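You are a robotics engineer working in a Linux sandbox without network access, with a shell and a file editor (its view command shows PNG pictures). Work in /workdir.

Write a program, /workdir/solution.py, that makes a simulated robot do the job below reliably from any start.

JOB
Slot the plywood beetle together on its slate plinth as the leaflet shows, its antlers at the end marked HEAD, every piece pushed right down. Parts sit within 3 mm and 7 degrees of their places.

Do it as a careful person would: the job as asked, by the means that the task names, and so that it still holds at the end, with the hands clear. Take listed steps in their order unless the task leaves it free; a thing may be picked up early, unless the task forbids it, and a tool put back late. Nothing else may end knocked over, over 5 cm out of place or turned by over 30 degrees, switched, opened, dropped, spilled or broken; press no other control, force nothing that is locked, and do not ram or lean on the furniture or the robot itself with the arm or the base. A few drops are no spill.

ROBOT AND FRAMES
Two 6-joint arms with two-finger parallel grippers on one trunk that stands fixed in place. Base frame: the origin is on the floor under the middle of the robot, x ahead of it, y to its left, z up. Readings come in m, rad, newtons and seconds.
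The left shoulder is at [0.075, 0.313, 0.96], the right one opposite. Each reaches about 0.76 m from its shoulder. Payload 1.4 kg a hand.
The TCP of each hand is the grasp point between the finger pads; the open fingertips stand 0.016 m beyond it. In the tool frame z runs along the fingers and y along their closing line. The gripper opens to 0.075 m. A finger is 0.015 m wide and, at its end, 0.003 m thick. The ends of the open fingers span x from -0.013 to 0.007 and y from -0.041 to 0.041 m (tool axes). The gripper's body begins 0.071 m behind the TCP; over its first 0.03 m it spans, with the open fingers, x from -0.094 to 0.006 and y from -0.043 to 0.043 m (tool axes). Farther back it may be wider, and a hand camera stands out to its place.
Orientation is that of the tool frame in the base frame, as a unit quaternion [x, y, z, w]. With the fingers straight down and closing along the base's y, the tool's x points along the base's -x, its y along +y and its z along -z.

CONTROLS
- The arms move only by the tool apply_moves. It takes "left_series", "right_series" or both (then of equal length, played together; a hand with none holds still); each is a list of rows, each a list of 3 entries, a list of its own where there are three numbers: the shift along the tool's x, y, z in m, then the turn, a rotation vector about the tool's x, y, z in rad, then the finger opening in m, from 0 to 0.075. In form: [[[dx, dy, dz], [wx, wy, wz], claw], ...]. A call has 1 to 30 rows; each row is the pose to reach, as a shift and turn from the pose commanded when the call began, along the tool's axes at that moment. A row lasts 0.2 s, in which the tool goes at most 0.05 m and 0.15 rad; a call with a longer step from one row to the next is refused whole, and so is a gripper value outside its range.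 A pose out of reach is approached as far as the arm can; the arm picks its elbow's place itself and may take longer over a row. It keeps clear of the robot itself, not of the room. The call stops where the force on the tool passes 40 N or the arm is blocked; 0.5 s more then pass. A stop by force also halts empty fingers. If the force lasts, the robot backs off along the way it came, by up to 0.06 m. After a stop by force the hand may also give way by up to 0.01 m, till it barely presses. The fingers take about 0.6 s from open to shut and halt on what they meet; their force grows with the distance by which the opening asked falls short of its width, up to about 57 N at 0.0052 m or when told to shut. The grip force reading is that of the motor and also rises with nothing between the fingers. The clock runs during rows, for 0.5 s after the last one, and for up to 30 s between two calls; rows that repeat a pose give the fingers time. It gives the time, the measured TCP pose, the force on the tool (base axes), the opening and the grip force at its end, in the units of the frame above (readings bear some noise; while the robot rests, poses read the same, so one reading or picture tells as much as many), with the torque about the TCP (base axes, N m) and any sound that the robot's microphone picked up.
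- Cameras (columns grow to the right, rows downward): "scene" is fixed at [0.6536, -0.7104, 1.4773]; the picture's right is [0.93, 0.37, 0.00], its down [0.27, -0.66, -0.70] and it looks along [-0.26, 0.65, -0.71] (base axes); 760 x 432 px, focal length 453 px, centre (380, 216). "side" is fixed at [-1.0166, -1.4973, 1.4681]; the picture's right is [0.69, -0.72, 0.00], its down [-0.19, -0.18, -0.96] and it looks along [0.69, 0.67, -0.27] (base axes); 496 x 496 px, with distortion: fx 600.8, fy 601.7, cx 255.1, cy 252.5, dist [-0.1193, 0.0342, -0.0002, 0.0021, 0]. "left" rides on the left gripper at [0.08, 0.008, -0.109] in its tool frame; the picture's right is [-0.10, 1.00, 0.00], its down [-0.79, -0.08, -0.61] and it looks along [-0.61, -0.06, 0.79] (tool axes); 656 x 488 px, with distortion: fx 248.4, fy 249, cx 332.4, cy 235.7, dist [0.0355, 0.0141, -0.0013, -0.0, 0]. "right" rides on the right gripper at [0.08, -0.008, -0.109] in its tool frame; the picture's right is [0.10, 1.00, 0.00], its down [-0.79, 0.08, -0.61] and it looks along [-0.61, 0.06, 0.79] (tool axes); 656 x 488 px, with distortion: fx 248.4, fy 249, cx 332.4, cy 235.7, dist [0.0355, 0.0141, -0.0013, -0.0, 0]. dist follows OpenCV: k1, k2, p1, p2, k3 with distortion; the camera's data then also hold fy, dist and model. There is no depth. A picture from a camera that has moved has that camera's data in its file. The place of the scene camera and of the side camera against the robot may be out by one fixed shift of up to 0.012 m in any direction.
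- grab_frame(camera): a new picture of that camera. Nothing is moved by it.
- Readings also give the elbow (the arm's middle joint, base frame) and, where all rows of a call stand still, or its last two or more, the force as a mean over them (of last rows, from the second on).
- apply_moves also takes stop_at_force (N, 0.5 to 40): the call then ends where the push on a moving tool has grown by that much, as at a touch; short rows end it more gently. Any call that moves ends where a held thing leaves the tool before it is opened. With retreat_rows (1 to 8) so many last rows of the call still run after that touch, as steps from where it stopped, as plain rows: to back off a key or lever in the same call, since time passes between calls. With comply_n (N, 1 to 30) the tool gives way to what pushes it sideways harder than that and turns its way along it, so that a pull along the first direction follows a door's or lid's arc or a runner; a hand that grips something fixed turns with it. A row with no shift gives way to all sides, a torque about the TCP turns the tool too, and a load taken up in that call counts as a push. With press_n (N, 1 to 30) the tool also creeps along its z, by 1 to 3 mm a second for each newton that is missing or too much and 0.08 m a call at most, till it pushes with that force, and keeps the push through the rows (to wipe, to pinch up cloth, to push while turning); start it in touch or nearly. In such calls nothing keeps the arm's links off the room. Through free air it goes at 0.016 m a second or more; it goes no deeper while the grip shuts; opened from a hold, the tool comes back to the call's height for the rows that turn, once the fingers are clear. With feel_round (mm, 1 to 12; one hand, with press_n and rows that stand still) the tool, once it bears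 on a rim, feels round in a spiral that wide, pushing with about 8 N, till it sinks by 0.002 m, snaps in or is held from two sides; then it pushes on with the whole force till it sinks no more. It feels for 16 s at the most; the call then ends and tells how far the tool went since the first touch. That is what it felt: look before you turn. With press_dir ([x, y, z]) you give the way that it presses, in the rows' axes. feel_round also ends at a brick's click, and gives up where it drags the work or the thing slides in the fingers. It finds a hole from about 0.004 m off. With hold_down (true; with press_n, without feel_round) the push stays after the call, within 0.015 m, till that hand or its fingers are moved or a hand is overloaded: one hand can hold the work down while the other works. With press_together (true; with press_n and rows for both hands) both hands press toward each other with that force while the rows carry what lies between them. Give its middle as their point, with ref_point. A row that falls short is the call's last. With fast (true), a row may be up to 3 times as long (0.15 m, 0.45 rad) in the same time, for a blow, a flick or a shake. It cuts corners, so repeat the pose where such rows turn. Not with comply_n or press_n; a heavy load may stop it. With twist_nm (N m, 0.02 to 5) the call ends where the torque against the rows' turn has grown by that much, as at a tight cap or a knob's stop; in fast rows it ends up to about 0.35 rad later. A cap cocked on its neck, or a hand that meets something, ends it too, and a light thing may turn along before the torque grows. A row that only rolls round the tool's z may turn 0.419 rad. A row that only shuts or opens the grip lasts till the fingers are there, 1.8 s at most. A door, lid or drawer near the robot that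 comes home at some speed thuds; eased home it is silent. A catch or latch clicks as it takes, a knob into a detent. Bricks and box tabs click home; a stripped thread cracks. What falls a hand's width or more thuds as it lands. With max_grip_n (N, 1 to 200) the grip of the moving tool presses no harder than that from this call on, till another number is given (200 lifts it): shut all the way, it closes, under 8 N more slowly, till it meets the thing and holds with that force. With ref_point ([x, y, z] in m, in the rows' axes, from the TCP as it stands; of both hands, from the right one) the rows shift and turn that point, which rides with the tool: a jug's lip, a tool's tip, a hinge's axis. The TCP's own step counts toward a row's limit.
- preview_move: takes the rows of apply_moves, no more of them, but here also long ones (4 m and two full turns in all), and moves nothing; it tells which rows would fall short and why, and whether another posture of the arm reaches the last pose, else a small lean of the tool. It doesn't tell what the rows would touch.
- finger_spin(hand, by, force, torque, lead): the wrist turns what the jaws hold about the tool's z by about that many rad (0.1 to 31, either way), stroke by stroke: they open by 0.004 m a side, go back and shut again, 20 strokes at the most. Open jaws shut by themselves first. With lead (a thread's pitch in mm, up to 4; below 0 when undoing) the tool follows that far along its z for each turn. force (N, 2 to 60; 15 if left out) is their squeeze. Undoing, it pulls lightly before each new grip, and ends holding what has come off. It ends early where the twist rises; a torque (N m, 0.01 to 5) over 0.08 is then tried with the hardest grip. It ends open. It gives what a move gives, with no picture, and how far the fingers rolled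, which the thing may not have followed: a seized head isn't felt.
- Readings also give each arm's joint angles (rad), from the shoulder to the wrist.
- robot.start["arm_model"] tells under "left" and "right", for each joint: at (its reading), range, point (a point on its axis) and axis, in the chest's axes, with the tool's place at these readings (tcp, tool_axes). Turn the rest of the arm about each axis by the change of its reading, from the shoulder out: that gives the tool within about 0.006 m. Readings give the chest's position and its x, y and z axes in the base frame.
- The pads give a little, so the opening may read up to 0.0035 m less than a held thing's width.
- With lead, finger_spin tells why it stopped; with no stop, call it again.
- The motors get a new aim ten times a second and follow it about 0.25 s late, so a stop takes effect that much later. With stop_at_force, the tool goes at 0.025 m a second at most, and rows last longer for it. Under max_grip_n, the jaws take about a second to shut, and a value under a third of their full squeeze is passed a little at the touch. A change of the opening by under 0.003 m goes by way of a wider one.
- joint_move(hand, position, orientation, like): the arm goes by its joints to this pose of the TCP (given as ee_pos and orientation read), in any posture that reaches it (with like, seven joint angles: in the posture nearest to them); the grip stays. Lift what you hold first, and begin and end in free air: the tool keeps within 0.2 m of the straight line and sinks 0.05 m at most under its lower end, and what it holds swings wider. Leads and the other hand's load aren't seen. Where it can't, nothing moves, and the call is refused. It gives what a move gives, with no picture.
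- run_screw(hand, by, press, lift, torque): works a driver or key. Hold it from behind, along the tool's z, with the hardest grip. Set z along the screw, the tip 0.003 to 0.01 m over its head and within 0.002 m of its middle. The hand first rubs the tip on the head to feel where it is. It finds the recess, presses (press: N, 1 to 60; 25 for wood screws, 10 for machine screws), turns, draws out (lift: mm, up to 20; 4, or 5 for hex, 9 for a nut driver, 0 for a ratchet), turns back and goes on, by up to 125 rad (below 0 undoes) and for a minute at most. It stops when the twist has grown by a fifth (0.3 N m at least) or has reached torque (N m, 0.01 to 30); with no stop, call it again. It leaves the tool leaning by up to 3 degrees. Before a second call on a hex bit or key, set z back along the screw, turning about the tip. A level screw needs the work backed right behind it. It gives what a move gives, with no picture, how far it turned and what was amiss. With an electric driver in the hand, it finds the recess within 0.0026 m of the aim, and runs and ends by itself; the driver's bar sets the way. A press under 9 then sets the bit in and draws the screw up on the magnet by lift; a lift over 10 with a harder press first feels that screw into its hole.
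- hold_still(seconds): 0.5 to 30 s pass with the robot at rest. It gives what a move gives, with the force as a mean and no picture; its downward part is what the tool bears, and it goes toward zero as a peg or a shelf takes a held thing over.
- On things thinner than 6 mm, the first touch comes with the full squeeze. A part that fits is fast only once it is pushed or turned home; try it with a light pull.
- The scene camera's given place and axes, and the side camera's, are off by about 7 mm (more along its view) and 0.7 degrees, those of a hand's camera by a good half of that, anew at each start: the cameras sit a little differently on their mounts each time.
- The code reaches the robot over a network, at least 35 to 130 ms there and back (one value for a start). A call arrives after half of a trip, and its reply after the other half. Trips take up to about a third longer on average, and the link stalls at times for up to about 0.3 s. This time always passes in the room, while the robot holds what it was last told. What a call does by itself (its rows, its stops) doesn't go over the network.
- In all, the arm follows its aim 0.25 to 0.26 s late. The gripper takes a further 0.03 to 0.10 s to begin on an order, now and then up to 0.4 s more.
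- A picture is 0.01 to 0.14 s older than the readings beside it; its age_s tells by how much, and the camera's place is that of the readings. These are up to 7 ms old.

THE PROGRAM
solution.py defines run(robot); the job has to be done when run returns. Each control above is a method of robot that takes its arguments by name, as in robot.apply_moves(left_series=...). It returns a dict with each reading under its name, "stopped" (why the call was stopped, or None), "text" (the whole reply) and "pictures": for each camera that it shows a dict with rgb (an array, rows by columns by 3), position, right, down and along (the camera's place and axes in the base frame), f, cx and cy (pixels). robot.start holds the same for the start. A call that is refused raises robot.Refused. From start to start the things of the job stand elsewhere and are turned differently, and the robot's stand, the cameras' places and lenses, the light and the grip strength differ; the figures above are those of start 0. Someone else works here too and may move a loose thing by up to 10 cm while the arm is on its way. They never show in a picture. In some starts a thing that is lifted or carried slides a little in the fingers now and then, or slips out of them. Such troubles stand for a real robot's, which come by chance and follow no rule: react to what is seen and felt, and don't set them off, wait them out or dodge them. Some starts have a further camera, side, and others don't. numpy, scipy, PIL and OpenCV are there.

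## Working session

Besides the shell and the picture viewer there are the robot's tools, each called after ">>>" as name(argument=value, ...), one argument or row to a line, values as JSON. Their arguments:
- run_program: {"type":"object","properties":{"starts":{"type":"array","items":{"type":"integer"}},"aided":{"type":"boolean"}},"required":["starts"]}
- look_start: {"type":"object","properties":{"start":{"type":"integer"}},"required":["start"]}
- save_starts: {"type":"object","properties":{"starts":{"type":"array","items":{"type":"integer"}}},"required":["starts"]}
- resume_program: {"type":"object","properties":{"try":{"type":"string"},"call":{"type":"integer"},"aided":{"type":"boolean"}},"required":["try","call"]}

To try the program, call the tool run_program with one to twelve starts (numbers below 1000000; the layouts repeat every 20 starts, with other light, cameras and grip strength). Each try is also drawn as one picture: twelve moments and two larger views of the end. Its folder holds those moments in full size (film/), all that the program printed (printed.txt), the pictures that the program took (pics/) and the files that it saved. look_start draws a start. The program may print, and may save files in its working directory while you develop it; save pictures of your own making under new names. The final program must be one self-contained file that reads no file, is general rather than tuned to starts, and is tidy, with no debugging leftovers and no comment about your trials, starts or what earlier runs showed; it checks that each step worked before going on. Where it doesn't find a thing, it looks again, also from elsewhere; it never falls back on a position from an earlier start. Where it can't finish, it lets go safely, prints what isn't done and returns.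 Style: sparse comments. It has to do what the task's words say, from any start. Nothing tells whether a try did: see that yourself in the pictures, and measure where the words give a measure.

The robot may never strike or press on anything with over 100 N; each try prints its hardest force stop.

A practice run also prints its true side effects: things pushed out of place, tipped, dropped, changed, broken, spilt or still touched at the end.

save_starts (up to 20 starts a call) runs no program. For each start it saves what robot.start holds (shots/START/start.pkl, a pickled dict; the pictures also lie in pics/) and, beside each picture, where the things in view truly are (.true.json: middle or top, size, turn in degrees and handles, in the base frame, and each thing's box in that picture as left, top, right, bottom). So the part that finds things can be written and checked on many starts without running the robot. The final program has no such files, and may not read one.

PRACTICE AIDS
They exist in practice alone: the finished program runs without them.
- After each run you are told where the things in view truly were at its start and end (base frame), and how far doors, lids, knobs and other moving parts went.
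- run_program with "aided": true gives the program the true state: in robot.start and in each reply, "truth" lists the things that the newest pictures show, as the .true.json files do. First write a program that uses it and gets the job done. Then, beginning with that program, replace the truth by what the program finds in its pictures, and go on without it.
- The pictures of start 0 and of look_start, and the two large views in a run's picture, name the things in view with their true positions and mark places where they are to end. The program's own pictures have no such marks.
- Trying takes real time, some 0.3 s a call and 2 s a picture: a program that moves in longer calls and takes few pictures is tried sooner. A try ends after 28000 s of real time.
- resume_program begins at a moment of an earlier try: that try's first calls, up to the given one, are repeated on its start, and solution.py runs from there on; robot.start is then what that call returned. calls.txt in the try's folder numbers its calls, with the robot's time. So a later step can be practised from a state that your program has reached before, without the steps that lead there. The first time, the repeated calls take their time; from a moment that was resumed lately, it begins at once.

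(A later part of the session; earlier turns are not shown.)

```bash
cd /workdir; cat src/i_plan.py
```

```text
TIP, LIFT, HOVER, PLAY = 0.016, 0.016, 0.01, 7 * DEG
RELAY_COST, AWKWARD = 10, 2
LEANS = np.array([0, 3, -3, 6, -6, 9, -9]) * DEG
# How far above its seat a piece first meets what carries it.
ENTRY = {"leg arch": 0.0103, "name plate": 0.0103, "spine": 0.02, "wing case": 0.032, "large rib": 0.042,
         "middle rib": 0.033, "neck shield": 0.03, "tail rib": 0.024, "head piece": 0.024, "antlers": 0.022}


# A way to hold a piece: its width between the pads, the openings to come and to leave with,
# how well the pads fix it, and how it may slide.
Pinch = namedtuple("Pinch", "width wide narrow fixed slide")
FLAT = Pinch(0.006, 0.03, 0.018, spread((1.5, 0.15, 1.5), (0.25, 1.2, 0.25)), spread((1.5, 0, 2.5), (0, 1.5, 0)))
# Holds by the edges leave the hand free to lean, as the far grooves need: the width, the room to
# open, and the middle of the fingertips with their slant in the sheet's plane.
EDGEWISE = {"spine": (21.4, 2.2, [(14, 49.5, 0)]), "large rib": (47.4, 2.6, [(0, 36.5, 0)]),
            "antlers": (15.6, 9, [(28.6, 45, 26.6), (-28.6, 45, -26.6)])}


def edgewise(grasp):
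    return np.abs(grasp[..., 1, 1]) < 0.5


def pinch_of(piece, grasp):
    if not edgewise(grasp):
        return FLAT
    width, room = np.array(EDGEWISE[piece.name][:2]) * MM
    return Pinch(width, width + room, width + room, spread((1, 1.5, 1.5), (2, 1, 1.2)), spread((0.3, 1.5, 2.5), (1.5, 0.3, 0.3)))


def lattice(xs, ys, zs, step):
    axes = [np.linspace(a, b, int((b - a) / step) + 2) for a, b in (xs, ys, zs)]
    points = np.stack(np.meshgrid(*axes), -1).reshape(-1, 3)
    return points[((points == points.min(0)) | (points == points.max(0))).any(1)]


def finger_points():
    points = []
    for z in np.r_[16:-20:-4, -20:-71:-7]:
        t, a, b = (np.interp(-z, -FINGER[:, 0], FINGER[:, k]) for k in (1, 2, 3))
        points += [(x, y, z) for x in np.linspace(min(b, -8), max(a, 7), int((a - b) / 6) + 3) for y in (0, t)]
    return np.array(points) * MM


FINGER_POINTS = finger_points()


@cache
def gripper_points(opening, pad=5):
    finger = FINGER_POINTS + opening / 2 * Y
    body = [lattice((-94, 7 + pad), (-43 - pad, 43 + pad), (-110, -71 + pad / 2), 12),
            lattice((-80, -8), (-36, 36), (-200, -110), 24), lattice((30, 104), (-30, 30), (-145, -92), 16)]
    return np.vstack([finger, finger * (1, -1, 1), np.vstack(body) * MM])


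class Obstacles:
    """The things on the bench as obstacles."""

    def __init__(self, scene, without=(), pad=5):
        self.floor, self.pad = scene.bench.pose[2, 3], pad
        self.top, self.plates = self.floor + 0.03, []
        for piece in scene.pieces:
            if piece.at not in [p.at for p in without] and piece.place not in ("held", "lost"):
                self.add(piece.kind, piece.pose)
        self.boards = [(inv(s.pose), np.array(s.size) * MM / 2, (s.top + 10.5 * (s in scene.racks)) * MM) for s in scene.slabs]
        self.back = max(s.pose[0, 3] + s.size[0] * MM / 2 for s in scene.racks) + 0.02

    def add(self, kind, pose):
        self.plates = self.plates + [(kind, inv(pose), carry(pose, [0, 0, 0.03]))]
        self.top = max(self.top, carry(pose, kind.rim)[:, 2].max())

    def including(self, kind, pose):
        room = copy(self)
        room.add(kind, pose)
        return room

    def clearance(self, points):
        height = points[:, 2] - self.floor
        gap = min(height.min(), 0.03, ((self.back + 0.5 * height - points[:, 0]) * 0.89).min())
        gap = min(gap, np.maximum(points[:, 0] - STAND_FRONT, points[:, 2] - STAND_TOP).min())
        points = points[points[:, 2] < self.top + 0.03]
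        if not len(points):
            return gap
        for T, half, top in self.boards:
            local = carry(T, points)
            gap = min(gap, np.maximum((np.abs(local[:, :2]) - half).max(1), local[:, 2] - top).min())
        return min(gap, self.from_pieces(points))

    def from_pieces(self, points):
        lo, hi, gap = points.min(0), points.max(0), 0.03
        for kind, T, middle in self.plates:
            if np.linalg.norm(middle - middle.clip(lo, hi)) < kind.length * MM / 2 + 0.05:
                gap = min(gap, kind.distance(carry(T, points)).min())
        return gap


@cache
def grasps(name):
    """Tool poses that pinch a standing piece from above, in its frame, and their costs."""
    kind, poses, costs = KINDS[name], [], []
    for tilt in np.arange(-60, 61, 6) * DEG:
        inward, across = np.array([np.sin(tilt), -np.cos(tilt)]), np.array([np.cos(tilt), np.sin(tilt)])
        for offset in np.arange(-130, 131, 4 if kind.length < 200 else 7):
            ray = offset * across + np.arange(-150, 130)[:, None] * inward
            inside = kind.outside(*ray.T) < 0
            for depth in (11, 14, 19, 24) if inside.any() else ():
                tip = ray[inside.argmax()] + depth * inward
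                pad = tip + np.outer([-5, 0, 5] * 3, across) - np.outer(np.repeat([1, 5, 8], 3), inward)
                if (kind.outside(*pad.T) > -0.5).any():
                    continue
                for side in (-1, 1):
                    y, z = side * Y, np.insert(inward, 1, 0)
                    poses.append(frame(np.array([np.cross(y, z), y, z]).T, np.insert(tip, 1, 0) * MM - TIP * z))
                    costs.append((tilt / (25 * DEG)) ** 2 + (pad[4, 0] / 30) ** 2 + (24 - depth) / 8)
    for x, z, tilt in EDGEWISE[name][2] if name in EDGEWISE else ():
        for side in (-1, 1):
            for lean in np.arange(-12, 46, 3) * DEG:
                tips = frame(p=np.array([x, 0, z]) * MM) @ spin(1, np.pi - tilt * DEG) @ spin(2, side * np.pi / 2)
                poses.append(tips @ frame(p=-0.006 * Z) @ spin(1, -lean) @ frame(p=(0.002, 0, 0.006 - TIP)))
                costs.append(7 + (lean / (25 * DEG)) ** 2)
    return np.array(poses), np.array(costs)


def strain(hand, poses, least=0.005):
    """What it costs to hold these poses: infinite beyond the arm's limits, small well inside them."""
    q = hand.tool.joints_for(poses)
    slack, spare = hand.chain.slack(q), hand.chain.spare(q)
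    cost = ((least + 0.015 - spare).clip(0) / 0.007) ** 2 + ((0.3 - slack).clip(0) / 0.2) ** 2
    return np.where((spare > least) & (slack > 0.07), cost, np.inf)


def tipping(lean):
    return np.clip(lean, -PLAY, PLAY)


def leaned(poses, lean):
    """Grasps of a piece that tips over within its play in the groove; the hand leans on by the rest."""
    play = tipping(lean)
    tipped = frame(p=0.004 * Z) @ spin(0, play) @ frame(p=-0.004 * Z) @ poses
    out = spin(0, lean - play) @ tipped
    pads = (0, 0, TIP / 2, 1)
    out[..., 3] += tipped @ pads - out @ pads
    return out


def raised(hand, pose, points, height):
    """Joints for the same pose lifted clear of the bench, drawn in where the arm is too short for that."""
    pose = lifted(pose, max(height - carry(pose, points)[:, 2].min(), 0))
    inward = (hand.chain.root - pose[:3, 3]) * (1, 1, 0)
    q = hand.tool.joints_for(np.array([shifted(pose, inward * k) for k in np.arange(0, 0.5, 0.005)]))
    return q[np.argmax(hand.chain.spare(q) > 0.013)].clip(*(hand.chain.limits + (0.08, -0.08)).T)


def rise_clearance(hand, pose, points, room):
    path = np.linspace(hand.tool.joints_for(pose), raised(hand, pose, points, room.top + 0.02), 6)[:-1]
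    return min(room.clearance(carry(T, points)) for T in hand.tool.pose_for(path))


def way_out(hand, tool, kind, pose, opening, room):
    """Where the open fingers go, within the sheet's plane, to be free of it; None if there is no way."""
    points, grasp, best = gripper_points(opening, room.pad), inv(pose) @ tool, (np.inf, None)
    fingers = carry(grasp, points[:2 * len(FINGER_POINTS)])[:, ::2] / MM
    for angle in [np.arctan2(*-grasp[::2, 2])] if edgewise(grasp) else np.array([0, 25, -25, 50, -50]) * DEG:
        way = np.array([np.sin(angle), np.cos(angle)])
        travel = next((s for s in range(16, 90, 4) if kind.outside(*(fingers + s * way).T).min() > 9), None)
        if travel is None:
            continue
        path = np.array([shifted(tool, pose[:3, ::2][:, :2] @ way * travel * MM * k) for k in (0.33, 0.66, 1)])
        cost = strain(hand, path).max() + travel / 20 + abs(angle)
        if cost < best[0] and min(room.clearance(carry(T, points)) for T in path) > 0.002:
            if rise_clearance(hand, path[-1], points, room.including(kind, pose)) > 0.002:
                best = cost, path[-1]
    return best[1]


def takes(hand, piece):
    """The grasps of a standing piece, each with its cost and the lean of the hand that brings it within reach."""
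    (poses, base), costs = grasps(piece.name), []
    for lean in LEANS:
        tool = piece.pose @ leaned(poses, lean)
        cost = np.maximum(strain(hand, tool), strain(hand, lifted(tool, LIFT))) + (lean / (4.5 * DEG)) ** 2
        costs.append(np.where(edgewise(poses) & (lean != 0), np.inf, cost))
    return poses, base + np.min(costs, 0), LEANS[np.argmin(costs, 0)]


def seat_costs(hand, piece, seat, poses):
    tool = seat @ poses
    return np.maximum(strain(hand, tool, 0.008), strain(hand, lifted(tool, ENTRY[piece.name] + HOVER), 0.008))


def can_pick(hand, piece, grasp, lean, room):
    tool, pinch = piece.pose @ leaned(grasp, lean), pinch_of(piece, grasp)
    load = np.vstack([gripper_points(pinch.width, room.pad), carry(inv(grasp), piece.kind.rim)])
    return (room.clearance(carry(tool, gripper_points(pinch.wide, room.pad))) > 0.003
            and rise_clearance(hand, lifted(tool, LIFT), load, room) > 0.001
            and way_out(hand, tool, piece.kind, piece.pose, pinch.wide, room) is not None)


def can_seat(hand, piece, grasp, seat, room):
    tool, entry, pinch = seat @ grasp, lifted(seat @ grasp, ENTRY[piece.name] + HOVER), pinch_of(piece, grasp)
    closed = gripper_points(pinch.width, room.pad)
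    return (room.clearance(carry(tool, gripper_points(pinch.narrow, room.pad))) > 0.002
            and room.clearance(carry((tool + entry) / 2, closed)) > 0.003
            and rise_clearance(hand, entry, np.vstack([closed, carry(inv(grasp), piece.kind.rim)]), room) > 0.001
            and way_out(hand, tool, piece.kind, seat, pinch.narrow, room) is not None)


def postures(piece, seat):
    """The ways a piece may go into a seat, with their costs; the name plate may lean within its play."""
    leans = (0, -3, 3) if piece.name == "name plate" else (0,)
    return [(abs(lean), seat @ spin(2, flip * np.pi) @ spin(0, lean * DEG))
            for flip in range(1 + piece.kind.symmetric) for lean in leans]


Route = namedtuple("Route", "cost piece hand grasp lean seat")


def direct_route(scene, piece, seat):
    """The cheapest way for one hand to take a standing piece and set it into its seat."""
    routes = []
    for hand in scene.hands:
        poses, picking, leans = takes(hand, piece)
        for extra, way in postures(piece, seat):
            costs = extra + picking + seat_costs(hand, piece, scene.plinth.pose @ way, poses)
            routes += [Route(costs[i], piece, hand, poses[i], leans[i], way) for i in np.flatnonzero(np.isfinite(costs))]
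    found = []
    for extra, pad in ((0, 5), (6, 0)):
        room = Obstacles(scene, [piece], pad)
        for route in sorted(routes, key=lambda r: r.cost)[:4000]:
            if found and route.cost + extra > found[0].cost:
                break
            if (can_seat(route.hand, piece, route.grasp, scene.plinth.pose @ route.seat, room)
                    and can_pick(route.hand, piece, route.grasp, route.lean, room)):
                found = [route._replace(cost=route.cost + extra)]
    return found[0] if found else None


def awkward(scene):
    """Whether some seat is within easy reach of neither hand."""
    for name, seat in SEATS:
        piece = next(p for p in scene.pieces if p.name == name)
        poses, costs = grasps(name)
        best = min((costs + seat_costs(hand, piece, scene.plinth.pose @ way, poses)).min()
                   for hand in scene.hands for _, way in postures(piece, seat))
        if best > AWKWARD:
            return True
    return False


def ground(scene, points):
    """The height of whatever lies flat under these points; nan where the bench may end."""
    corners = np.vstack([carry(rack.pose, rack.solid.corners) for rack in scene.racks])
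    known = ((points > corners.min(0) - (0.025, 0, 0)) & (points < corners.max(0)))[..., :2].all(-1)
    height = np.zeros(known.shape)
    rails = [[(x, y, 19.4, length) for _, x, y, length in grooves] for _, grooves in RACKS]
    for slab, uneven in zip(scene.slabs, rails + [HOLES]):
        local = carry(inv(slab.pose), points)[..., :2] / MM
        height[(np.abs(local) < np.array(slab.size) / 2).all(-1)] = slab.top
        for x, y, *size in uneven:
            height[(np.abs(local - (x, y)) < np.array(size) / 2).all(-1)] = np.nan
    return np.where(known, scene.bench.pose[2, 3] + height * MM, np.nan)


def free_spots(scene, piece, room):
    """Upright poses with level ground all round the piece's foot: on the bench, between rails or on the plinth."""
    right, left = sorted(rack.pose[1, 3] for rack in scene.racks)
    front = min(rack.pose[0, 3] - rack.size[0] * MM / 2 for rack in scene.racks)
    spots = [frame(turn(Z * yaw), (x, y, room.floor)) for x in np.arange(front - 0.01, front + 0.16, 0.01)
             for y in np.arange(right + 0.1, left - 0.1, 0.02) for yaw in np.arange(12) * np.pi / 12]
    for rack, (_, grooves) in zip(scene.racks, RACKS):
        lanes = {(a[1] + b[1]) / 2 for a, b in zip(grooves, grooves[1:]) if a[2] == b[2]}
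        spots += [rack.pose @ frame(turn(Z * np.pi / 2), (x * MM, y, 0)) for x in sorted(lanes) for y in np.arange(-0.1, 0.1, 0.01)]
    spots += [scene.plinth.pose @ frame(p=(x, y, 0)) for x in np.arange(-0.1, 0.1, 0.008) for y in (-0.071, 0.071)]
    half = np.abs(piece.kind.outline[piece.kind.outline[:, 1] < 12, 0]).max() + 8
    foot = lattice((-half, half), (-13, 13), (0, 0), 6) * MM
    spots = np.array(spots)
    heights = ground(scene, np.array([carry(spot, foot) for spot in spots]))
    spots[:, 2, 3] = heights[:, 0]
    spots = spots[np.ptp(heights, axis=1) < 0.001]
    around = piece.kind.rim[::3] * (1, 4, 1)
    spots = np.array([spot for spot in spots if room.from_pieces(carry(spot, around)) > 0.01]).reshape(-1, 4, 4)
    return np.concatenate([spots, spots @ spin(2, np.pi)])


def cheapest(costs, count=None):
    return np.argsort(costs)[:np.isfinite(costs).sum()][:count]


def varied(poses, costs, test):
    """For each slant of the hand, the cheapest grasp that passes a test."""
    slants = defaultdict(list)
    for i in cheapest(costs):
        slants[tuple(poses[i, :3, 1:3].round(3).flat)].append(i)
    return [i for group in slants.values() for i in islice(filter(test, group[:30]), 1)]


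def relay_route(scene, piece, seat):
    """A route to a spot on level ground from which the piece can be taken anew and set into its seat."""
    room, (poses, base) = Obstacles(scene, [piece], 0), grasps(piece.name)
    spots, first, second = free_spots(scene, piece, room), [], []
    for hand in scene.hands:
        if hand.piece is piece:
            first = [Route(0, piece, hand, inv(piece.pose) @ hand.pose, 0, None)]
        elif piece.place != "held":
            _, costs, leans = takes(hand, piece)
            first += [Route(costs[i], piece, hand, poses[i], leans[i], None)
                      for i in varied(poses, costs, lambda i: can_pick(hand, piece, poses[i], leans[i], room))]
        for extra, way in postures(piece, seat):
            costs = extra + base + seat_costs(hand, piece, scene.plinth.pose @ way, poses)
            second += [Route(costs[i], piece, hand, poses[i], 0, way)
                       for i in varied(poses, costs, lambda i: can_seat(hand, piece, poses[i], scene.plinth.pose @ way, room))]
    if not (first and second and len(spots)):
        return None
    a, b = (np.array([r.cost + seat_costs(r.hand, piece, spots, r.grasp) for r in routes]).T for routes in (first, second))
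    total, there = a.min(1) + b.min(1) + 60 * (scene.racks[0].pose[0, 3] - 0.08 - spots[:, 0, 3]).clip(0), copy(piece)
    for k in cheapest(total, 150):
        there.pose = spots[k]
        if any(can_pick(second[i].hand, there, second[i].grasp, 0, room) for i in cheapest(b[k], 3)):
            for i in cheapest(a[k], 3):
                if can_seat(first[i].hand, piece, first[i].grasp, spots[k], room):
                    return first[i]._replace(cost=total[k] + RELAY_COST, seat=spots[k])
    return None


def resting_spot(scene, hand):
    """Any spot where a hand can stand the piece that it holds."""
    piece, room = hand.piece, Obstacles(scene, pad=0)
    spots, grasp = free_spots(scene, piece, room), inv(piece.pose) @ hand.pose
    costs = seat_costs(hand, piece, spots, grasp) + np.linalg.norm(spots[:, :3, 3] - piece.pose[:3, 3], axis=1)
    return next((spots[k] for k in cheapest(costs) if can_seat(hand, piece, grasp, spots[k], room)), None)


def lookouts(hand, other, room, kind, pose, drop):
    """Joint angles from which a hand sees a piece face on, now and once it has sunk by drop; the best first."""
    rng = np.random.default_rng(1)
    q = rng.uniform((-1.3, -2.4, 0.3, 0.5, -0.7, -1.8), (1.3, -0.2, 2.4, 1.7, 0.7, 1.8), (40000, 6))
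    q[:, 3] -= q[:, 1] + q[:, 2]
    q = np.vstack([hand.q, q[hand.chain.slack(q) > 0.15]])
    cameras = hand.tool.pose_for(q) @ inv(hand.pose) @ hand.camera.pose
    reach = 0.4 * kind.length * MM
    rays = carry(pose, [(-reach, 0, 0), (reach, 0, 0), (0, 0, 0.03), (0, 0, -drop)]) - cameras[:, None, :3, 3]
    local = rays @ cameras[:, :3, :3]
    u, v = np.abs(local[..., 0]) / local[..., 2], local[..., 1] / local[..., 2]
    free = (local[..., 2] > 0.1) & (u < 1.0) & (v > -0.75) & ((v < -0.12) | ((u > 0.5) & (v < 0.15)))
    ray = rays.mean(1)
    distance = np.linalg.norm(ray, axis=1)
    facing, dip = np.abs(ray @ pose[:3, 1]) / distance, -ray[:, 2] / distance
    fit = np.flatnonzero(free.all(1) & (facing > 0.3) & (dip > 0.2) & hand.in_bounds(q))
    cost = (distance / 0.2) ** 2 / facing + 4 * (dip - 0.5) ** 2
    cost[0] *= 0.7
    rim = carry(pose, kind.rim[np.linspace(0, len(kind.rim) // 2, 20).astype(int)]) - drop * Z
    cost = cost[fit] / (0.03 + in_sight(cameras[fit, :3, 3], rim, room, other, drop).mean(1))
    cost += 0.3 * np.abs(q[fit] - hand.q).max(1)
    return q[fit[np.argsort(cost)]], np.sort(cost)


def in_sight(eyes, points, room, hand, drop):
    """Which points each eye sees past the pieces and past an arm that has sunk by drop."""
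    rays = points - eyes[:, None]
    seen = np.ones(rays.shape[:2], bool)
    for kind, T, _ in room.plates:
        a, d = carry(T, eyes)[:, None], rays @ T[:3, :3].T
        t = -a[..., 1] / (d[..., 1] + 1e-9)
        hit = (a + t.clip(0, 1)[..., None] * d) / MM
        seen &= (t < 0) | (t > 0.98) | (kind.outside(hit[..., 0], hit[..., 2]) > 0)
    for middle, radius in zip(*(np.delete(a, 9, 0) for a in hand.balls(hand.q))):
        to = (middle - drop * Z - eyes)[:, None]
        t = ((to * rays).sum(-1) / (rays ** 2).sum(-1)).clip(0, 1)
        seen &= np.linalg.norm(to - t[..., None] * rays, axis=-1) > 0.8 * radius
    return seen
```

```bash
cd /workdir; cat src/j_skill.py
```

```text
# How far a seated piece may stand off its seat within its play.
SLACK = {"leg arch": spread((0.5, 0.4, 0.4), (1.5, 0.3, 0.3)), "spine": spread((1, 0.5, 0.7), (0.7, 0.5, 0.3)),
         "name plate": spread((0.4, 0.4, 0.4), (2, 0.3, 0.4)), "wing case": spread((0.6, 0.5, 0.5), (1.5, 0.5, 0.8))}
RIB_SLACK = spread((0.3, 0.4, 0.4), (1.2, 0.7, 1.5))
RESTLESS = spread((0.5, 0.5, 0.3), (0.05, 0.05, 0.1))
# Places of the left hand for looking over the bench: x, y, z, and its pitch and yaw in degrees.
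SURVEY = [(0.38, 0.2, 1.04, 13, 0), (0.45, 0.24, 1.02, 22, 25), (0.42, 0.16, 1.0, 10, -60),
          (0.34, 0.1, 1.0, 10, -20), (0.4, 0.36, 1.0, 8, -30), (0.48, 0.1, 0.98, 15, -35)]


def note(*words):
    pass


def strays(piece):
    """How far and where a piece may have gone that is not seen at its place."""
    if piece.place == "held":
        steps = [(s, s, z, 0, 0, 0) for s, z in ((0, -1.6), (0, -3.2), (0, -5.2), (0, -7.4), (-4, -2), (4, -2), (-9, -3), (9, -3), (0, 2))]
        return 3 * piece.pinch.slide, steps * piece.pinch.slide
    if piece.place == "seated":
        return spread((1, 1, 6), 2), [spread((0, 0, z), 0) for z in (0, 3, 6, 10, 15, 20)]
    across = (0, -6, 6) if piece.place == "loose" else (0,)
    return (spread((15, max(across), 0), (3, 0, max(across))),
            [spread((x, y, 0), 0) for x in (0, -7, 7, -15, 15, -25, 25) for y in across])


def missing(match, piece):
    return match.count(piece) > 25 and match.share(piece) < 0.2


class Skills:
    def __init__(self, robot):
        self.scene = Scene(robot)
        self.belief, self.hands = self.scene.belief, self.scene.hands

    def look(self, hand, *doubts):
        view = self.scene.picture(hand)
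        note("before look", self, hand, view)
        match = self.fit(hand, view, doubts)
        note("look", self, hand, view, match)
        return match

    def fit(self, hand, view, doubts=()):
        """Take a picture into the belief; the plinth, held pieces and those in doubt are sought wider if need be."""
        scene, things, plinth = self.scene, self.scene.things(), self.scene.plinth
        for slab in scene.slabs:
            slab.loosen(RESTLESS)
        match = scene.best_match(view, hand, things, [None])
        if match.share(*things) < 0.45:
            again = scene.best_match(view, hand, things, [self.belief.draw(1.5) for _ in range(4)])
            match = max(match, again, key=lambda m: m.score)
        if match.count(plinth) > 120 and match.share(plinth) < 0.25:
            steps = [untwist(inv(plinth.pose) @ pose) for _, pose in scene.outlines(view, hand, plinth)]
            steps = [step for step in steps if np.linalg.norm(step[:3]) < 0.13 and abs(step[5]) < 0.6]
            match = self.refit(hand, view, match, plinth, ANYWHERE, [np.zeros(6)] + steps, 30)
        for piece in [h.piece for h in self.hands if h.piece] + list(doubts):
            if match.count(piece) > 25 and match.share(piece) < 0.4:
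                match = self.refit(hand, view, match, piece, *strays(piece))
        if match.share(*things) > 0.35:
            self.belief.accept(match)
        return match

    def refit(self, hand, view, match, body, sd, steps, gain=4):
        """Try whether the picture fits clearly better with one body shifted."""
        kept, starts = self.belief.P.copy(), np.tile(match.x, (len(steps), 1))
        starts[:, body.at] += steps
        body.loosen(sd)
        again = self.scene.best_match(view, hand, self.scene.things(), starts, 5.0)
        self.belief.P = kept
        note("refit", body.name, "%.1f %.2f" % (again.score - match.score, again.share(body)), (again.x - match.x)[body.at] / MM)
        return again if again.score > match.score + gain and again.share(body) > 0.25 else match

    def survey(self):
        scene = self.scene
        for k, (x, y, z, pitch, yaw) in enumerate(SURVEY):
            if k >= 3 and all(slab.found for slab in scene.slabs):
                break
            for hand in self.hands:
                R = turn(Z * hand.outward * yaw * DEG) @ turn(-Y * pitch * DEG) @ DOWN
                q = hand.chain.solve(frame(R, (x, hand.outward * y, z)))
                if hand.gap(hand.arc(hand.q, q), hand.other).min() < 0.05:
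                    hand.other.swing(hand.other.chain.solve(frame(DOWN, (0.28, -0.45 * hand.outward, 0.99))))
                hand.swing(q, opening=WIDE)
                view = scene.picture(hand)
                scene.fit_fingers(view, hand)
                seen = scene.search(view, hand)
                note("survey", k, hand.side, [slab.name for slab in seen])
        return all(slab.found for slab in scene.slabs)

    def load_points(self, hand):
        points = gripper_points(hand.piece.pinch.width if hand.piece else hand.opening)
        if hand.piece:
            points = np.vstack([points, carry(inv(hand.pose) @ hand.piece.pose, hand.piece.kind.rim)])
        return points

    def stops(self, hand, pose):
        """Joint angles that lead over everything on the bench to this pose, and the room they leave the other arm."""
        points, room = self.load_points(hand), Obstacles(self.scene)
        ends = lambda margin: [raised(hand, p, points, room.top + margin) for p in (hand.pose, pose)]
        for margin in (0.045, 0.065, 0.09, 0.12):
            a, b = ends(margin)
            swept = [carry(T, points) for T in hand.tool.pose_for(hand.arc(a, b, 0.5))]
            if all(room.clearance(p) > 0.012 and room.from_pieces(p) > 0.028 for p in swept):
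                break
        low = ends(0.02)
        stops = [low[0], a, b, low[1], hand.tool.joints_for(pose)]
        path = np.vstack([hand.arc(u, v) for u, v in zip([hand.q] + stops, stops)])
        return stops, hand.gap(path, hand.other).min()

    def travel(self, hand, pose, **options):
        """Go over everything to a pose, with the other hand out of the way."""
        hand.drift = (hand.drift / 2).clip(-DRIFT_KEPT, DRIFT_KEPT)
        for attempt in range(3):
            if attempt or self.stops(hand, pose)[1] < 0.04 + 0.04 * bool(hand.piece):
                self.park(hand.other)
            if hand.swing(*self.stops(hand, pose)[0], **options):
                return
            note("!! held up", untwist(inv(pose) @ hand.pose) / MM)
        raise Stuck(f"the {hand.side} arm is held up on its way")

    def park(self, hand):
        """Draw a hand back to its own side, after the other one if that is in its way."""
        poses = {h: frame(DOWN, (0.25, 0.44 * h.outward, 0.97)) for h in self.hands}
        own, others = (self.stops(h, poses[h])[1] for h in (hand, hand.other))
        for h in [hand.other] * int(own < min(others, 0.03)) + [hand, hand]:
            if np.linalg.norm(h.pose[:3, 3] - poses[h][:3, 3]) > 0.04:
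                h.swing(*self.stops(h, poses[h])[0])

    def watch(self, hand, piece, drop=0.0):
        """Bring a free hand to where its camera sees the piece."""
        room, body = Obstacles(self.scene, [piece]), gripper_points(WIDE)
        top = room.top if piece.place == "held" else Obstacles(self.scene).top
        busy = hand.other.nearby([lifted(hand.other.pose, z) for z in (0.015, -drop)])
        for q, cost in zip(*lookouts(hand, hand.other, room, piece.kind, piece.pose, drop)):
            points = carry(hand.tool.pose_for(q), body)
            if hand.gap(q, hand.other, busy).min() > 0.05 and points[:, 2].min() > top + 0.025 and room.clearance(points) > 0.025:
                if np.array_equal(q, hand.q):
                    return True
                stops, gap = self.stops(hand, hand.tool.pose_for(q))
                if gap > 0.035:
                    note("watch", "%.1f" % cost, q)
                    return hand.swing(*stops, rest=2, opening=WIDE)
        return False

    def grasp(self, route):
        """Close the fingers on a standing piece; False if it isn't there."""
        piece, hand, pinch = route.piece, route.hand, pinch_of(route.piece, route.grasp)
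        grasp = lambda: piece.pose @ leaned(route.grasp, route.lean)
        away = way_out(hand, grasp(), piece.kind, piece.pose, pinch.wide, Obstacles(self.scene, [piece], 0))
        above = 0.03 * Z if away is None else (away - grasp())[:3, 3]
        out = lambda part: shifted(grasp(), part * above)
        self.travel(hand, out(1), opening=pinch.wide)
        if missing(self.look(hand, piece), piece):
            return False
        gate = 0.005 / np.linalg.norm(above)
        gate, tolerance = (gate, 0.0025) if pinch is FLAT else (1 - 1.2 * gate, 0.001)
        for attempt in range(3):
            self.line_up(hand, out, gate, tolerance)
            miss = np.abs(self.creep(hand, out, gate)).max()
            if miss < 0.003:
                break
        if miss < 0.0045:
            hand.grip(0, 6)
        note("width", hand.width)
        if miss >= 0.0045 or not -0.004 < hand.width - pinch.width < 0.005:
            hand.grip(pinch.wide)
            hand.line(out(1), 0.008)
            return False
        piece.off[3] += tipping(route.lean)
        self.belief.refresh()
        self.take_up(hand, piece, route.grasp)
        return True

    def land(self, hand, start, goal):
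        hand.approach(start, goal)
        miss = (hand.pose - goal)[:3, 3]
        note("grasp miss", miss / MM, hand.drift / MM)
        hand.learn(miss - 0.6 * miss.clip(-0.002, 0.002))
        return miss

    def line_up(self, hand, out, gate, tolerance):
        """Stop short of the grasp until the fingers stand right before it."""
        for attempt in range(5):
            aimed = hand.drift
            miss = self.land(hand, out(gate + 0.5), out(gate))
            if np.abs(miss @ hand.pose[:3, 1]) < tolerance and (np.abs(miss) < (0.003, 0.003, 0.0045)).all():
                break
            if attempt == 1 and tolerance < 0.002:
                self.look(hand)
        hand.drift = aimed

    def creep(self, hand, out, part):
        """Go the last millimetres by the readings; returns the miss."""
        way = (out(1) - out(0))[:3, 3]
        for _ in range(3):
            left = (hand.pose - out(0))[:3, 3] @ way / (way @ way)
            if left * np.linalg.norm(way) < 0.0013:
                break
            part -= 0.9 * left
            hand.go_on(out(part))
        note("in", (hand.pose - out(0))[:3, 3] / MM, hand.force)
        return (hand.pose - out(0))[:3, 3]

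    def pick(self, route):
        if not self.grasp(route):
            return False
        route.hand.line(lifted(route.hand.pose, LIFT + 0.003), 0.006)
        return True

    def take_up(self, hand, piece, grasp):
        """From now on the piece rides with the hand, squarely between the pads."""
        held, pads = inv(hand.pose) @ piece.pose, frame(p=Z * TIP / 2)
        held = pads @ frame(turn(np.cross(held[:3, :3] @ grasp[:3, 1], Y))) @ inv(pads) @ held
        held[1, 3] -= (held @ grasp @ pads)[1, 3]
        piece.place, piece.pinch, hand.piece = "held", pinch_of(piece, grasp), piece
        piece.put(hand.tool, held, piece.pinch.fixed)

    def observe(self, hand, drop):
        """Look at a held piece from both hands; returns the hand that sees it best, and what was seen."""
        hand.piece.loosen(hand.piece.pinch.slide)
        eye = hand.other if self.watch(hand.other, hand.piece, drop) else hand
        return eye, [self.look(viewer) for viewer in dict.fromkeys([eye, hand])]

    def let_go(self, hand, place, parent, local, sd):
        piece, room = hand.piece, Obstacles(self.scene, pad=0)
        hand.grip(piece.pinch.narrow, 3)
        piece.place, hand.piece = place, None
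        piece.put(parent, local, sd)
        away = way_out(hand, hand.pose, piece.kind, piece.pose, hand.opening, room)
        hand.line(lifted(hand.pose, 0.03) if away is None else away, 0.008, rest=1)

    def set_down(self, hand, spot):
        """Stand the held piece on level ground."""
        piece, bench = hand.piece, self.scene.bench
        floor = lambda: ground(self.scene, spot[None, :3, 3])[0]
        goal = lambda z: lifted(spot, z + floor() - spot[2, 3]) @ inv(piece.pose) @ hand.pose
        self.travel(hand, goal(0.035))
        self.observe(hand, 0.035)
        self.line_up(hand, lambda part: goal(0.03 * part), 0.45, 0.002)
        for depth in (0.003, 0.006, 0.009):
            hand.go_on(goal(-depth))
            note("set down", untwist(inv(spot) @ piece.pose) / MM, hand.force)
            if piece.pose[2, 3] < floor() + 0.001:
                break
        hand.ease()
        place = lifted(upright(piece.pose), floor() - piece.pose[2, 3])
        self.let_go(hand, "loose", bench, inv(bench.pose) @ place, spread((1.5, 1.5, 0.3), (0.3, 0.2, 1.5)))
        self.look(hand.other, piece)

    def jostle(self):
        for piece in self.scene.seated():
            self.belief.fade(piece.at, 0.7, SLACK.get(piece.name, RIB_SLACK))
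        self.belief.refresh()
```

```bash
cd /workdir; cat src/k_fitting.py src/m_job.py
```

```text
CARRIERS = {"leg arch": "plinth", "name plate": "plinth", "spine": "leg arch", "wing case": "large rib"}
HOME = 0.0025


class Fitting:
    """A held piece on its way into its seat."""

    def __init__(self, skills, hand, seat):
        self.skills, self.scene, self.hand, self.piece, self.seat = skills, skills.scene, hand, hand.piece, seat
        self.entry, self.carrier = ENTRY[self.piece.name], CARRIERS.get(self.piece.name, "spine")
        self.eye = hand
        # Beyond the outer legs a plain push would tip the beetle, so there it aims inward.
        self.overhang = max(abs(seat[0, 3]) - LEG_STATIONS[-1] * MM, 0) / 0.042
        self.gentle = self.overhang > 0.6
        self.inward = -np.sign(seat[0, 3]) * self.overhang * self.scene.plinth.pose[:3, 0]
        # A wing case that misses outward slides down the ribs, so it is aimed toward the spine.
        self.bias = -0.0008 * np.sign(seat[1, 3]) * (self.piece.name == "wing case") * self.scene.plinth.pose[:3, 1]

    def target(self):
        """The seat, shifted along with the slots of the pieces that carry it."""
        plinth, seat, shifts = self.scene.plinth, self.seat, []
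        for other in self.scene.seated(self.carrier):
            along = seat[:3, 0]
            crossing = seat[:3, 3] + along * ((other.seat[:3, 3] - seat[:3, 3]) @ along) + Z * self.entry * 0.7
            shifts.append(carry(other.pose @ inv(other.seat), crossing) - carry(plinth.pose, crossing))
        return shifted(plinth.pose @ seat, (np.mean(shifts, 0) if shifts else 0) - 0.0005 * self.inward + self.bias)

    def goal(self, height):
        return lifted(self.target(), height) @ inv(self.piece.pose) @ self.hand.pose

    def said(self):
        return untwist(inv(self.target()) @ self.piece.pose) / MM

    @property
    def height(self):
        return self.piece.pose[2, 3] - self.target()[2, 3]

    @property
    def aside(self):
        return (self.piece.pose[:3, 3] - self.target()[:3, 3]) * (1, 1, 0)

    @property
    def yaw(self):
        return rotvec(self.piece.pose[:3, :3] @ self.target()[:3, :3].T)[2]

    @property
    def astray(self):
        return np.linalg.norm(self.aside) > 0.005

    def within_reach(self):
        """Whether the seat can be reached with the piece as it now lies in the fingers."""
        fingers = carry(self.goal(0), gripper_points(self.piece.pinch.width, 0))
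        return (np.isfinite(strain(self.hand, np.array([self.goal(0), self.goal(self.entry)]), 0.003)).all()
                and Obstacles(self.scene).clearance(fingers) > -0.002)

    def run(self):
        """True once the piece is seen to be home; else it is left in the air above its seat."""
        self.skills.travel(self.hand, self.goal(self.entry + 2 * HOVER))
        self.eye, matches = self.skills.observe(self.hand, self.entry + 2 * HOVER)
        built = self.scene.seated()
        if built and all(match.count(*built) > 80 and match.share(*built) < 0.2 for match in matches):
            raise Stuck("the beetle no longer stands as it was built")
        for attempt in range(14):
            if not self.within_reach():
                note("!! out of reach")
                break
            if self.enter(attempt) and self.drive():
                return True
            if self.astray and self.height < self.entry:
                self.withdraw()
        self.withdraw()
        return False

    def withdraw(self):
        self.hand.ease()
        self.hand.line(lifted(self.hand.pose, max(self.entry + 0.012 - self.height, 0)), 0.006)

    def enter(self, attempt):
        """Come down on the level where the piece may catch; True once it is past."""
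        hand, level = self.hand, min(self.height, self.entry)
        depth = 0.007 if self.gentle else 0.009
        hand.approach(self.goal(level + 0.017), self.goal(level + 0.003), self.goal(level - depth))
        note("peck", self.said(), hand.force, hand.drift / MM)
        aside, yaw = self.aside, self.yaw
        if level - 0.004 < self.height < level + 0.001:
            hand.go_on(self.goal(level - 1.4 * depth))
            note("nudge", self.said(), hand.force)
        if self.height < level - 0.004:
            return not self.astray
        if self.height > level + 0.003 or attempt % 3 == 1:
            self.piece.loosen(self.piece.pinch.slide / 2)
            self.skills.look(self.eye)
        self.skills.look(hand)
        note("seen", self.said())
        if self.height < level - 0.003:
            return not self.astray
        if (self.carrier == "plinth" or attempt > 1) and not self.gentle and self.height < level + 0.003 and self.work(5):
            return True
        hand.learn(0.45 * aside.clip(-0.0025, 0.0025), 0.4 * yaw)
        return False

    def work(self, cycles):
        """Twist the piece under a light push until it sinks."""
        level = self.height
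        for cycle in range(cycles):
            if np.linalg.norm(self.aside) > 0.003:
                break
            force = (-400 * self.aside).clip(-1, 1) + 3.5 * self.inward - 4 * Z
            swing = (0.035, 0.05, 0.065)[min(cycle, 2)] if self.carrier == "plinth" else 0.03
            self.hand.wiggle(force, self.piece.pose[:3, 3], -self.yaw, swing)
            note("wiggled", self.said(), self.hand.force)
            if self.height < level - 0.0035:
                self.hand.ease()
                return True
        return False

    def drive(self):
        """Lower the piece along its slot and press it home; True if it is seen to be there."""
        hand, gentle = self.hand, self.gentle
        while self.height > (0.008 if gentle else 0.004):
            before = self.height
            if np.linalg.norm(self.aside) > 0.0012:
                hand.learn(0.4 * self.aside.clip(-0.0025, 0.0025))
            hand.go_on(self.goal(max(before - (0.009 if gentle else 0.012), 0.003 if gentle else -0.004)))
            note("down", self.said(), hand.force)
            if self.astray:
                return False
            if before - self.height < 0.0015:
                break
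        if self.height < 0.0105 or not gentle:
            self.press()
            if 0.003 < self.height < 0.0105:
                self.press()
        if self.settled():
            return True
        if self.height < 0.0105 and not self.astray:
            self.work(2)
            self.press()
            return self.settled()
        self.skills.look(hand)
        return False

    def press(self):
        force = 5.5 * self.inward - (10 - 4 * self.overhang) * Z
        self.hand.push(force, carry(self.piece.pose, 0.012 * Z), np.clip(self.height, 0, 0.009))
        note("pressed", self.said(), self.hand.force)

    def settled(self):
        self.hand.ease()
        self.piece.loosen(self.piece.pinch.slide / 2)
        self.skills.jostle()
        self.skills.look(self.eye)
        note("seen", self.said())
        return self.height < HOME and not self.astray

    def tow(self, distance):
        """Pull the plinth toward the robot by the leg that stands in it, no harder than it takes."""
        hand, plinth = self.hand, self.scene.plinth
        start, force, done = self.piece.pose, 6, 0
        grasp, lengthwise = inv(start) @ hand.pose, abs(start[0, 0])
        while done < distance - 0.003 and force < 22:
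            pull = -force * X - (1 + (0.15 + 0.25 * lengthwise) * force) * Z
            wind = hand.wind(pull, carry(self.piece.pose, (0.01 + 0.018 * lengthwise) * Z))
            aim = hand.nearby([shifted(start, -min(done + 0.008, distance) * X) @ grasp])[0] + wind
            hand.follow(np.linspace(hand.aim, aim, 4)[1:], onward=True)
            before, done = done, start[0, 3] - self.piece.pose[0, 3]
            note("tow", "%.1f %.1f" % (force, done / MM), untwist(inv(start) @ self.piece.pose) / MM, hand.force)
            force += 0.8 * (done - before < 0.003)
        hand.ease()
        moved = upright(self.piece.pose) @ inv(upright(start)) @ plinth.pose
        moved[2, 3] = plinth.pose[2, 3]
        plinth.put(plinth.parent, inv(plinth.parent.pose) @ moved, spread((5, 5, 0), (0, 0, 2)))
        self.piece.loosen(2 * self.piece.pinch.slide)
        for viewer in (self.eye, hand):
            self.skills.look(viewer)

    def release(self):
        """Let go; True if the piece is then seen to be right down."""
        piece, scene = self.piece, self.scene
        spine = scene.seated("spine") if self.carrier not in ("plinth", "leg arch") else []
        parent, local = (spine[0], inv(spine[0].seat) @ self.seat) if spine else (scene.plinth, self.seat)
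        piece.seat = self.seat
        self.skills.let_go(self.hand, "seated", parent, local, SLACK.get(piece.name, RIB_SLACK) + spread((0, 0, 1), 0))
        self.skills.jostle()
        return self.stays()

    def stays(self):
        """Whether the piece is seen right down, from where the hands are or else from better places."""
        missed = 0
        for viewer, anew in ((self.eye, False), (self.hand, False), (self.hand.other, True), (self.hand, True)):
            if anew and not self.skills.watch(viewer, self.piece):
                continue
            match = self.skills.look(viewer, self.piece)
            note("seated?", self.piece.name, self.said(), "%.2f" % match.share(self.piece), match.count(self.piece))
            if match.share(self.piece) > 0.25 and self.height < HOME:
                return True
            missed += missing(match, self.piece)
        note("not seated", self.said())
        return self.height < HOME and missed < 2
TOW = 0.038


class Job(Skills):
    filled = 0

    def plan(self, name, seat):
        """The route for the next move toward a seat, and whether it leads there."""
        pieces = [p for p in self.scene.pieces if p.name == name and p.place in ("rack", "loose")]
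        pieces = [p for p in pieces if p.place == "loose"] or pieces
        for planner in (direct_route, relay_route):
            routes = [route for route in (planner(self.scene, piece, seat) for piece in pieces) if route]
            if routes:
                return min(routes, key=lambda route: route.cost), planner is direct_route
        raise Stuck(f"the {name} cannot be brought to its seat")

    def fill(self, name, seat):
        """Bring a piece into a seat; where it needs another grasp, it is stood down and taken anew."""
        for _ in range(8):
            route, direct = self.plan(name, seat)
            note("=====", name, route.hand.side, direct, "cost %.1f lean %.0f tilt %.0f" % (route.cost, route.lean / DEG, np.arcsin(route.grasp[0, 2]) / DEG), route.grasp[:3, 3] / MM, "EDGE %.0f" % (np.arcsin(route.grasp[1, 2]) / DEG) if edgewise(route.grasp) else "")
            origin = copy(route.piece)
            try:
                if self.move(route, direct, seat):
                    return
            except Slipped:
                self.regain(route.hand, origin)
        raise Stuck(f"the {name} does not go in")

    def move(self, route, direct, seat):
        """Follow a route; True if that has put the piece into its seat."""
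        if not self.pick(route):
            self.seek(route.piece)
        elif not direct:
            self.set_down(route.hand, route.seat)
        elif self.install(route):
            return True
        else:
            aside = relay_route(self.scene, route.piece, seat)
            if not aside:
                raise Stuck(f"the {route.piece.name} does not go in")
            self.set_down(route.hand, aside.seat)
        return False

    def install(self, route):
        fitting = Fitting(self, route.hand, route.seat)
        if not fitting.run():
            return False
        if not self.scene.seated() and awkward(self.scene):
            fitting.tow(TOW)
            if not (fitting.drive() or fitting.run()):
                return False
        for _ in range(3):
            if fitting.release():
                return True
            if not self.grasp(route._replace(lean=0)):
                break
            if not (fitting.drive() or fitting.run()):
                return False
        raise Stuck(f"the {route.piece.name} does not stay down")

    def regain(self, hand, origin):
        """A piece has left the fingers: see whether it still stands where it was taken."""
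        piece = hand.piece
        note("!! slipped", piece.name)
        self.let_go(hand, origin.place, origin.parent, origin.local, 2 * IN_GROOVE)
        self.seek(piece)

    def seek(self, piece):
        """Look again, from both hands, for a piece that was missed."""
        for hand in self.hands:
            self.park(hand.other)
            self.watch(hand, piece)
            if self.look(hand, piece).share(piece) > 0.3:
                return
        raise Stuck(f"the {piece.name} is not to be found")

    def build(self):
        if not all(slab.found for slab in self.scene.slabs) and not self.survey():
            raise Stuck("the plinth or a rack is not to be seen")
        for name, seat in SEATS[self.filled:]:
            note("checkpoint", self)
            self.fill(name, seat)
            self.filled += 1
        note("checkpoint", self)

    def inspect(self):
        """Look the beetle over from both sides; returns the pieces that are not right down."""
        pieces, matches = self.scene.seated(), []
        for hand in self.hands:
            self.park(hand.other)
            self.watch(hand, self.scene.seated("spine")[0])
            self.jostle()
            matches.append(self.look(hand, *pieces))
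        rise = lambda piece: (inv(self.scene.plinth.pose @ piece.seat) @ piece.pose)[2, 3]
        note("inspect", [(p.name, round(rise(p) / MM, 1)) for p in pieces])
        return [p for p in pieces if rise(p) > 0.003 or all(missing(match, p) for match in matches)]

    def leave(self):
        """Stand down whatever is still held and take the hands clear."""
        for hand in self.hands:
            spot = resting_spot(self.scene, hand) if hand.piece else None
            if spot is not None:
                self.set_down(hand, spot)
        for hand in self.hands:
            self.park(hand)


def run(robot):
    job = Job(robot)
    try:
        job.build()
        faults = [piece.name for piece in job.inspect()]
        print(f"Not right down: {', '.join(faults)}." if faults else "The beetle is built, with every piece right down.")
    except (Stuck, robot.Refused) as trouble:
        left = [name for name, _ in SEATS[job.filled:]]
        print(f"Stopped: {trouble}. Not done: {', '.join(left) or 'the last check'}.")
    try:
        job.leave()
    except (Stuck, Slipped, robot.Refused) as trouble:
        print(f"The hands could not be taken clear: {trouble}.")
```

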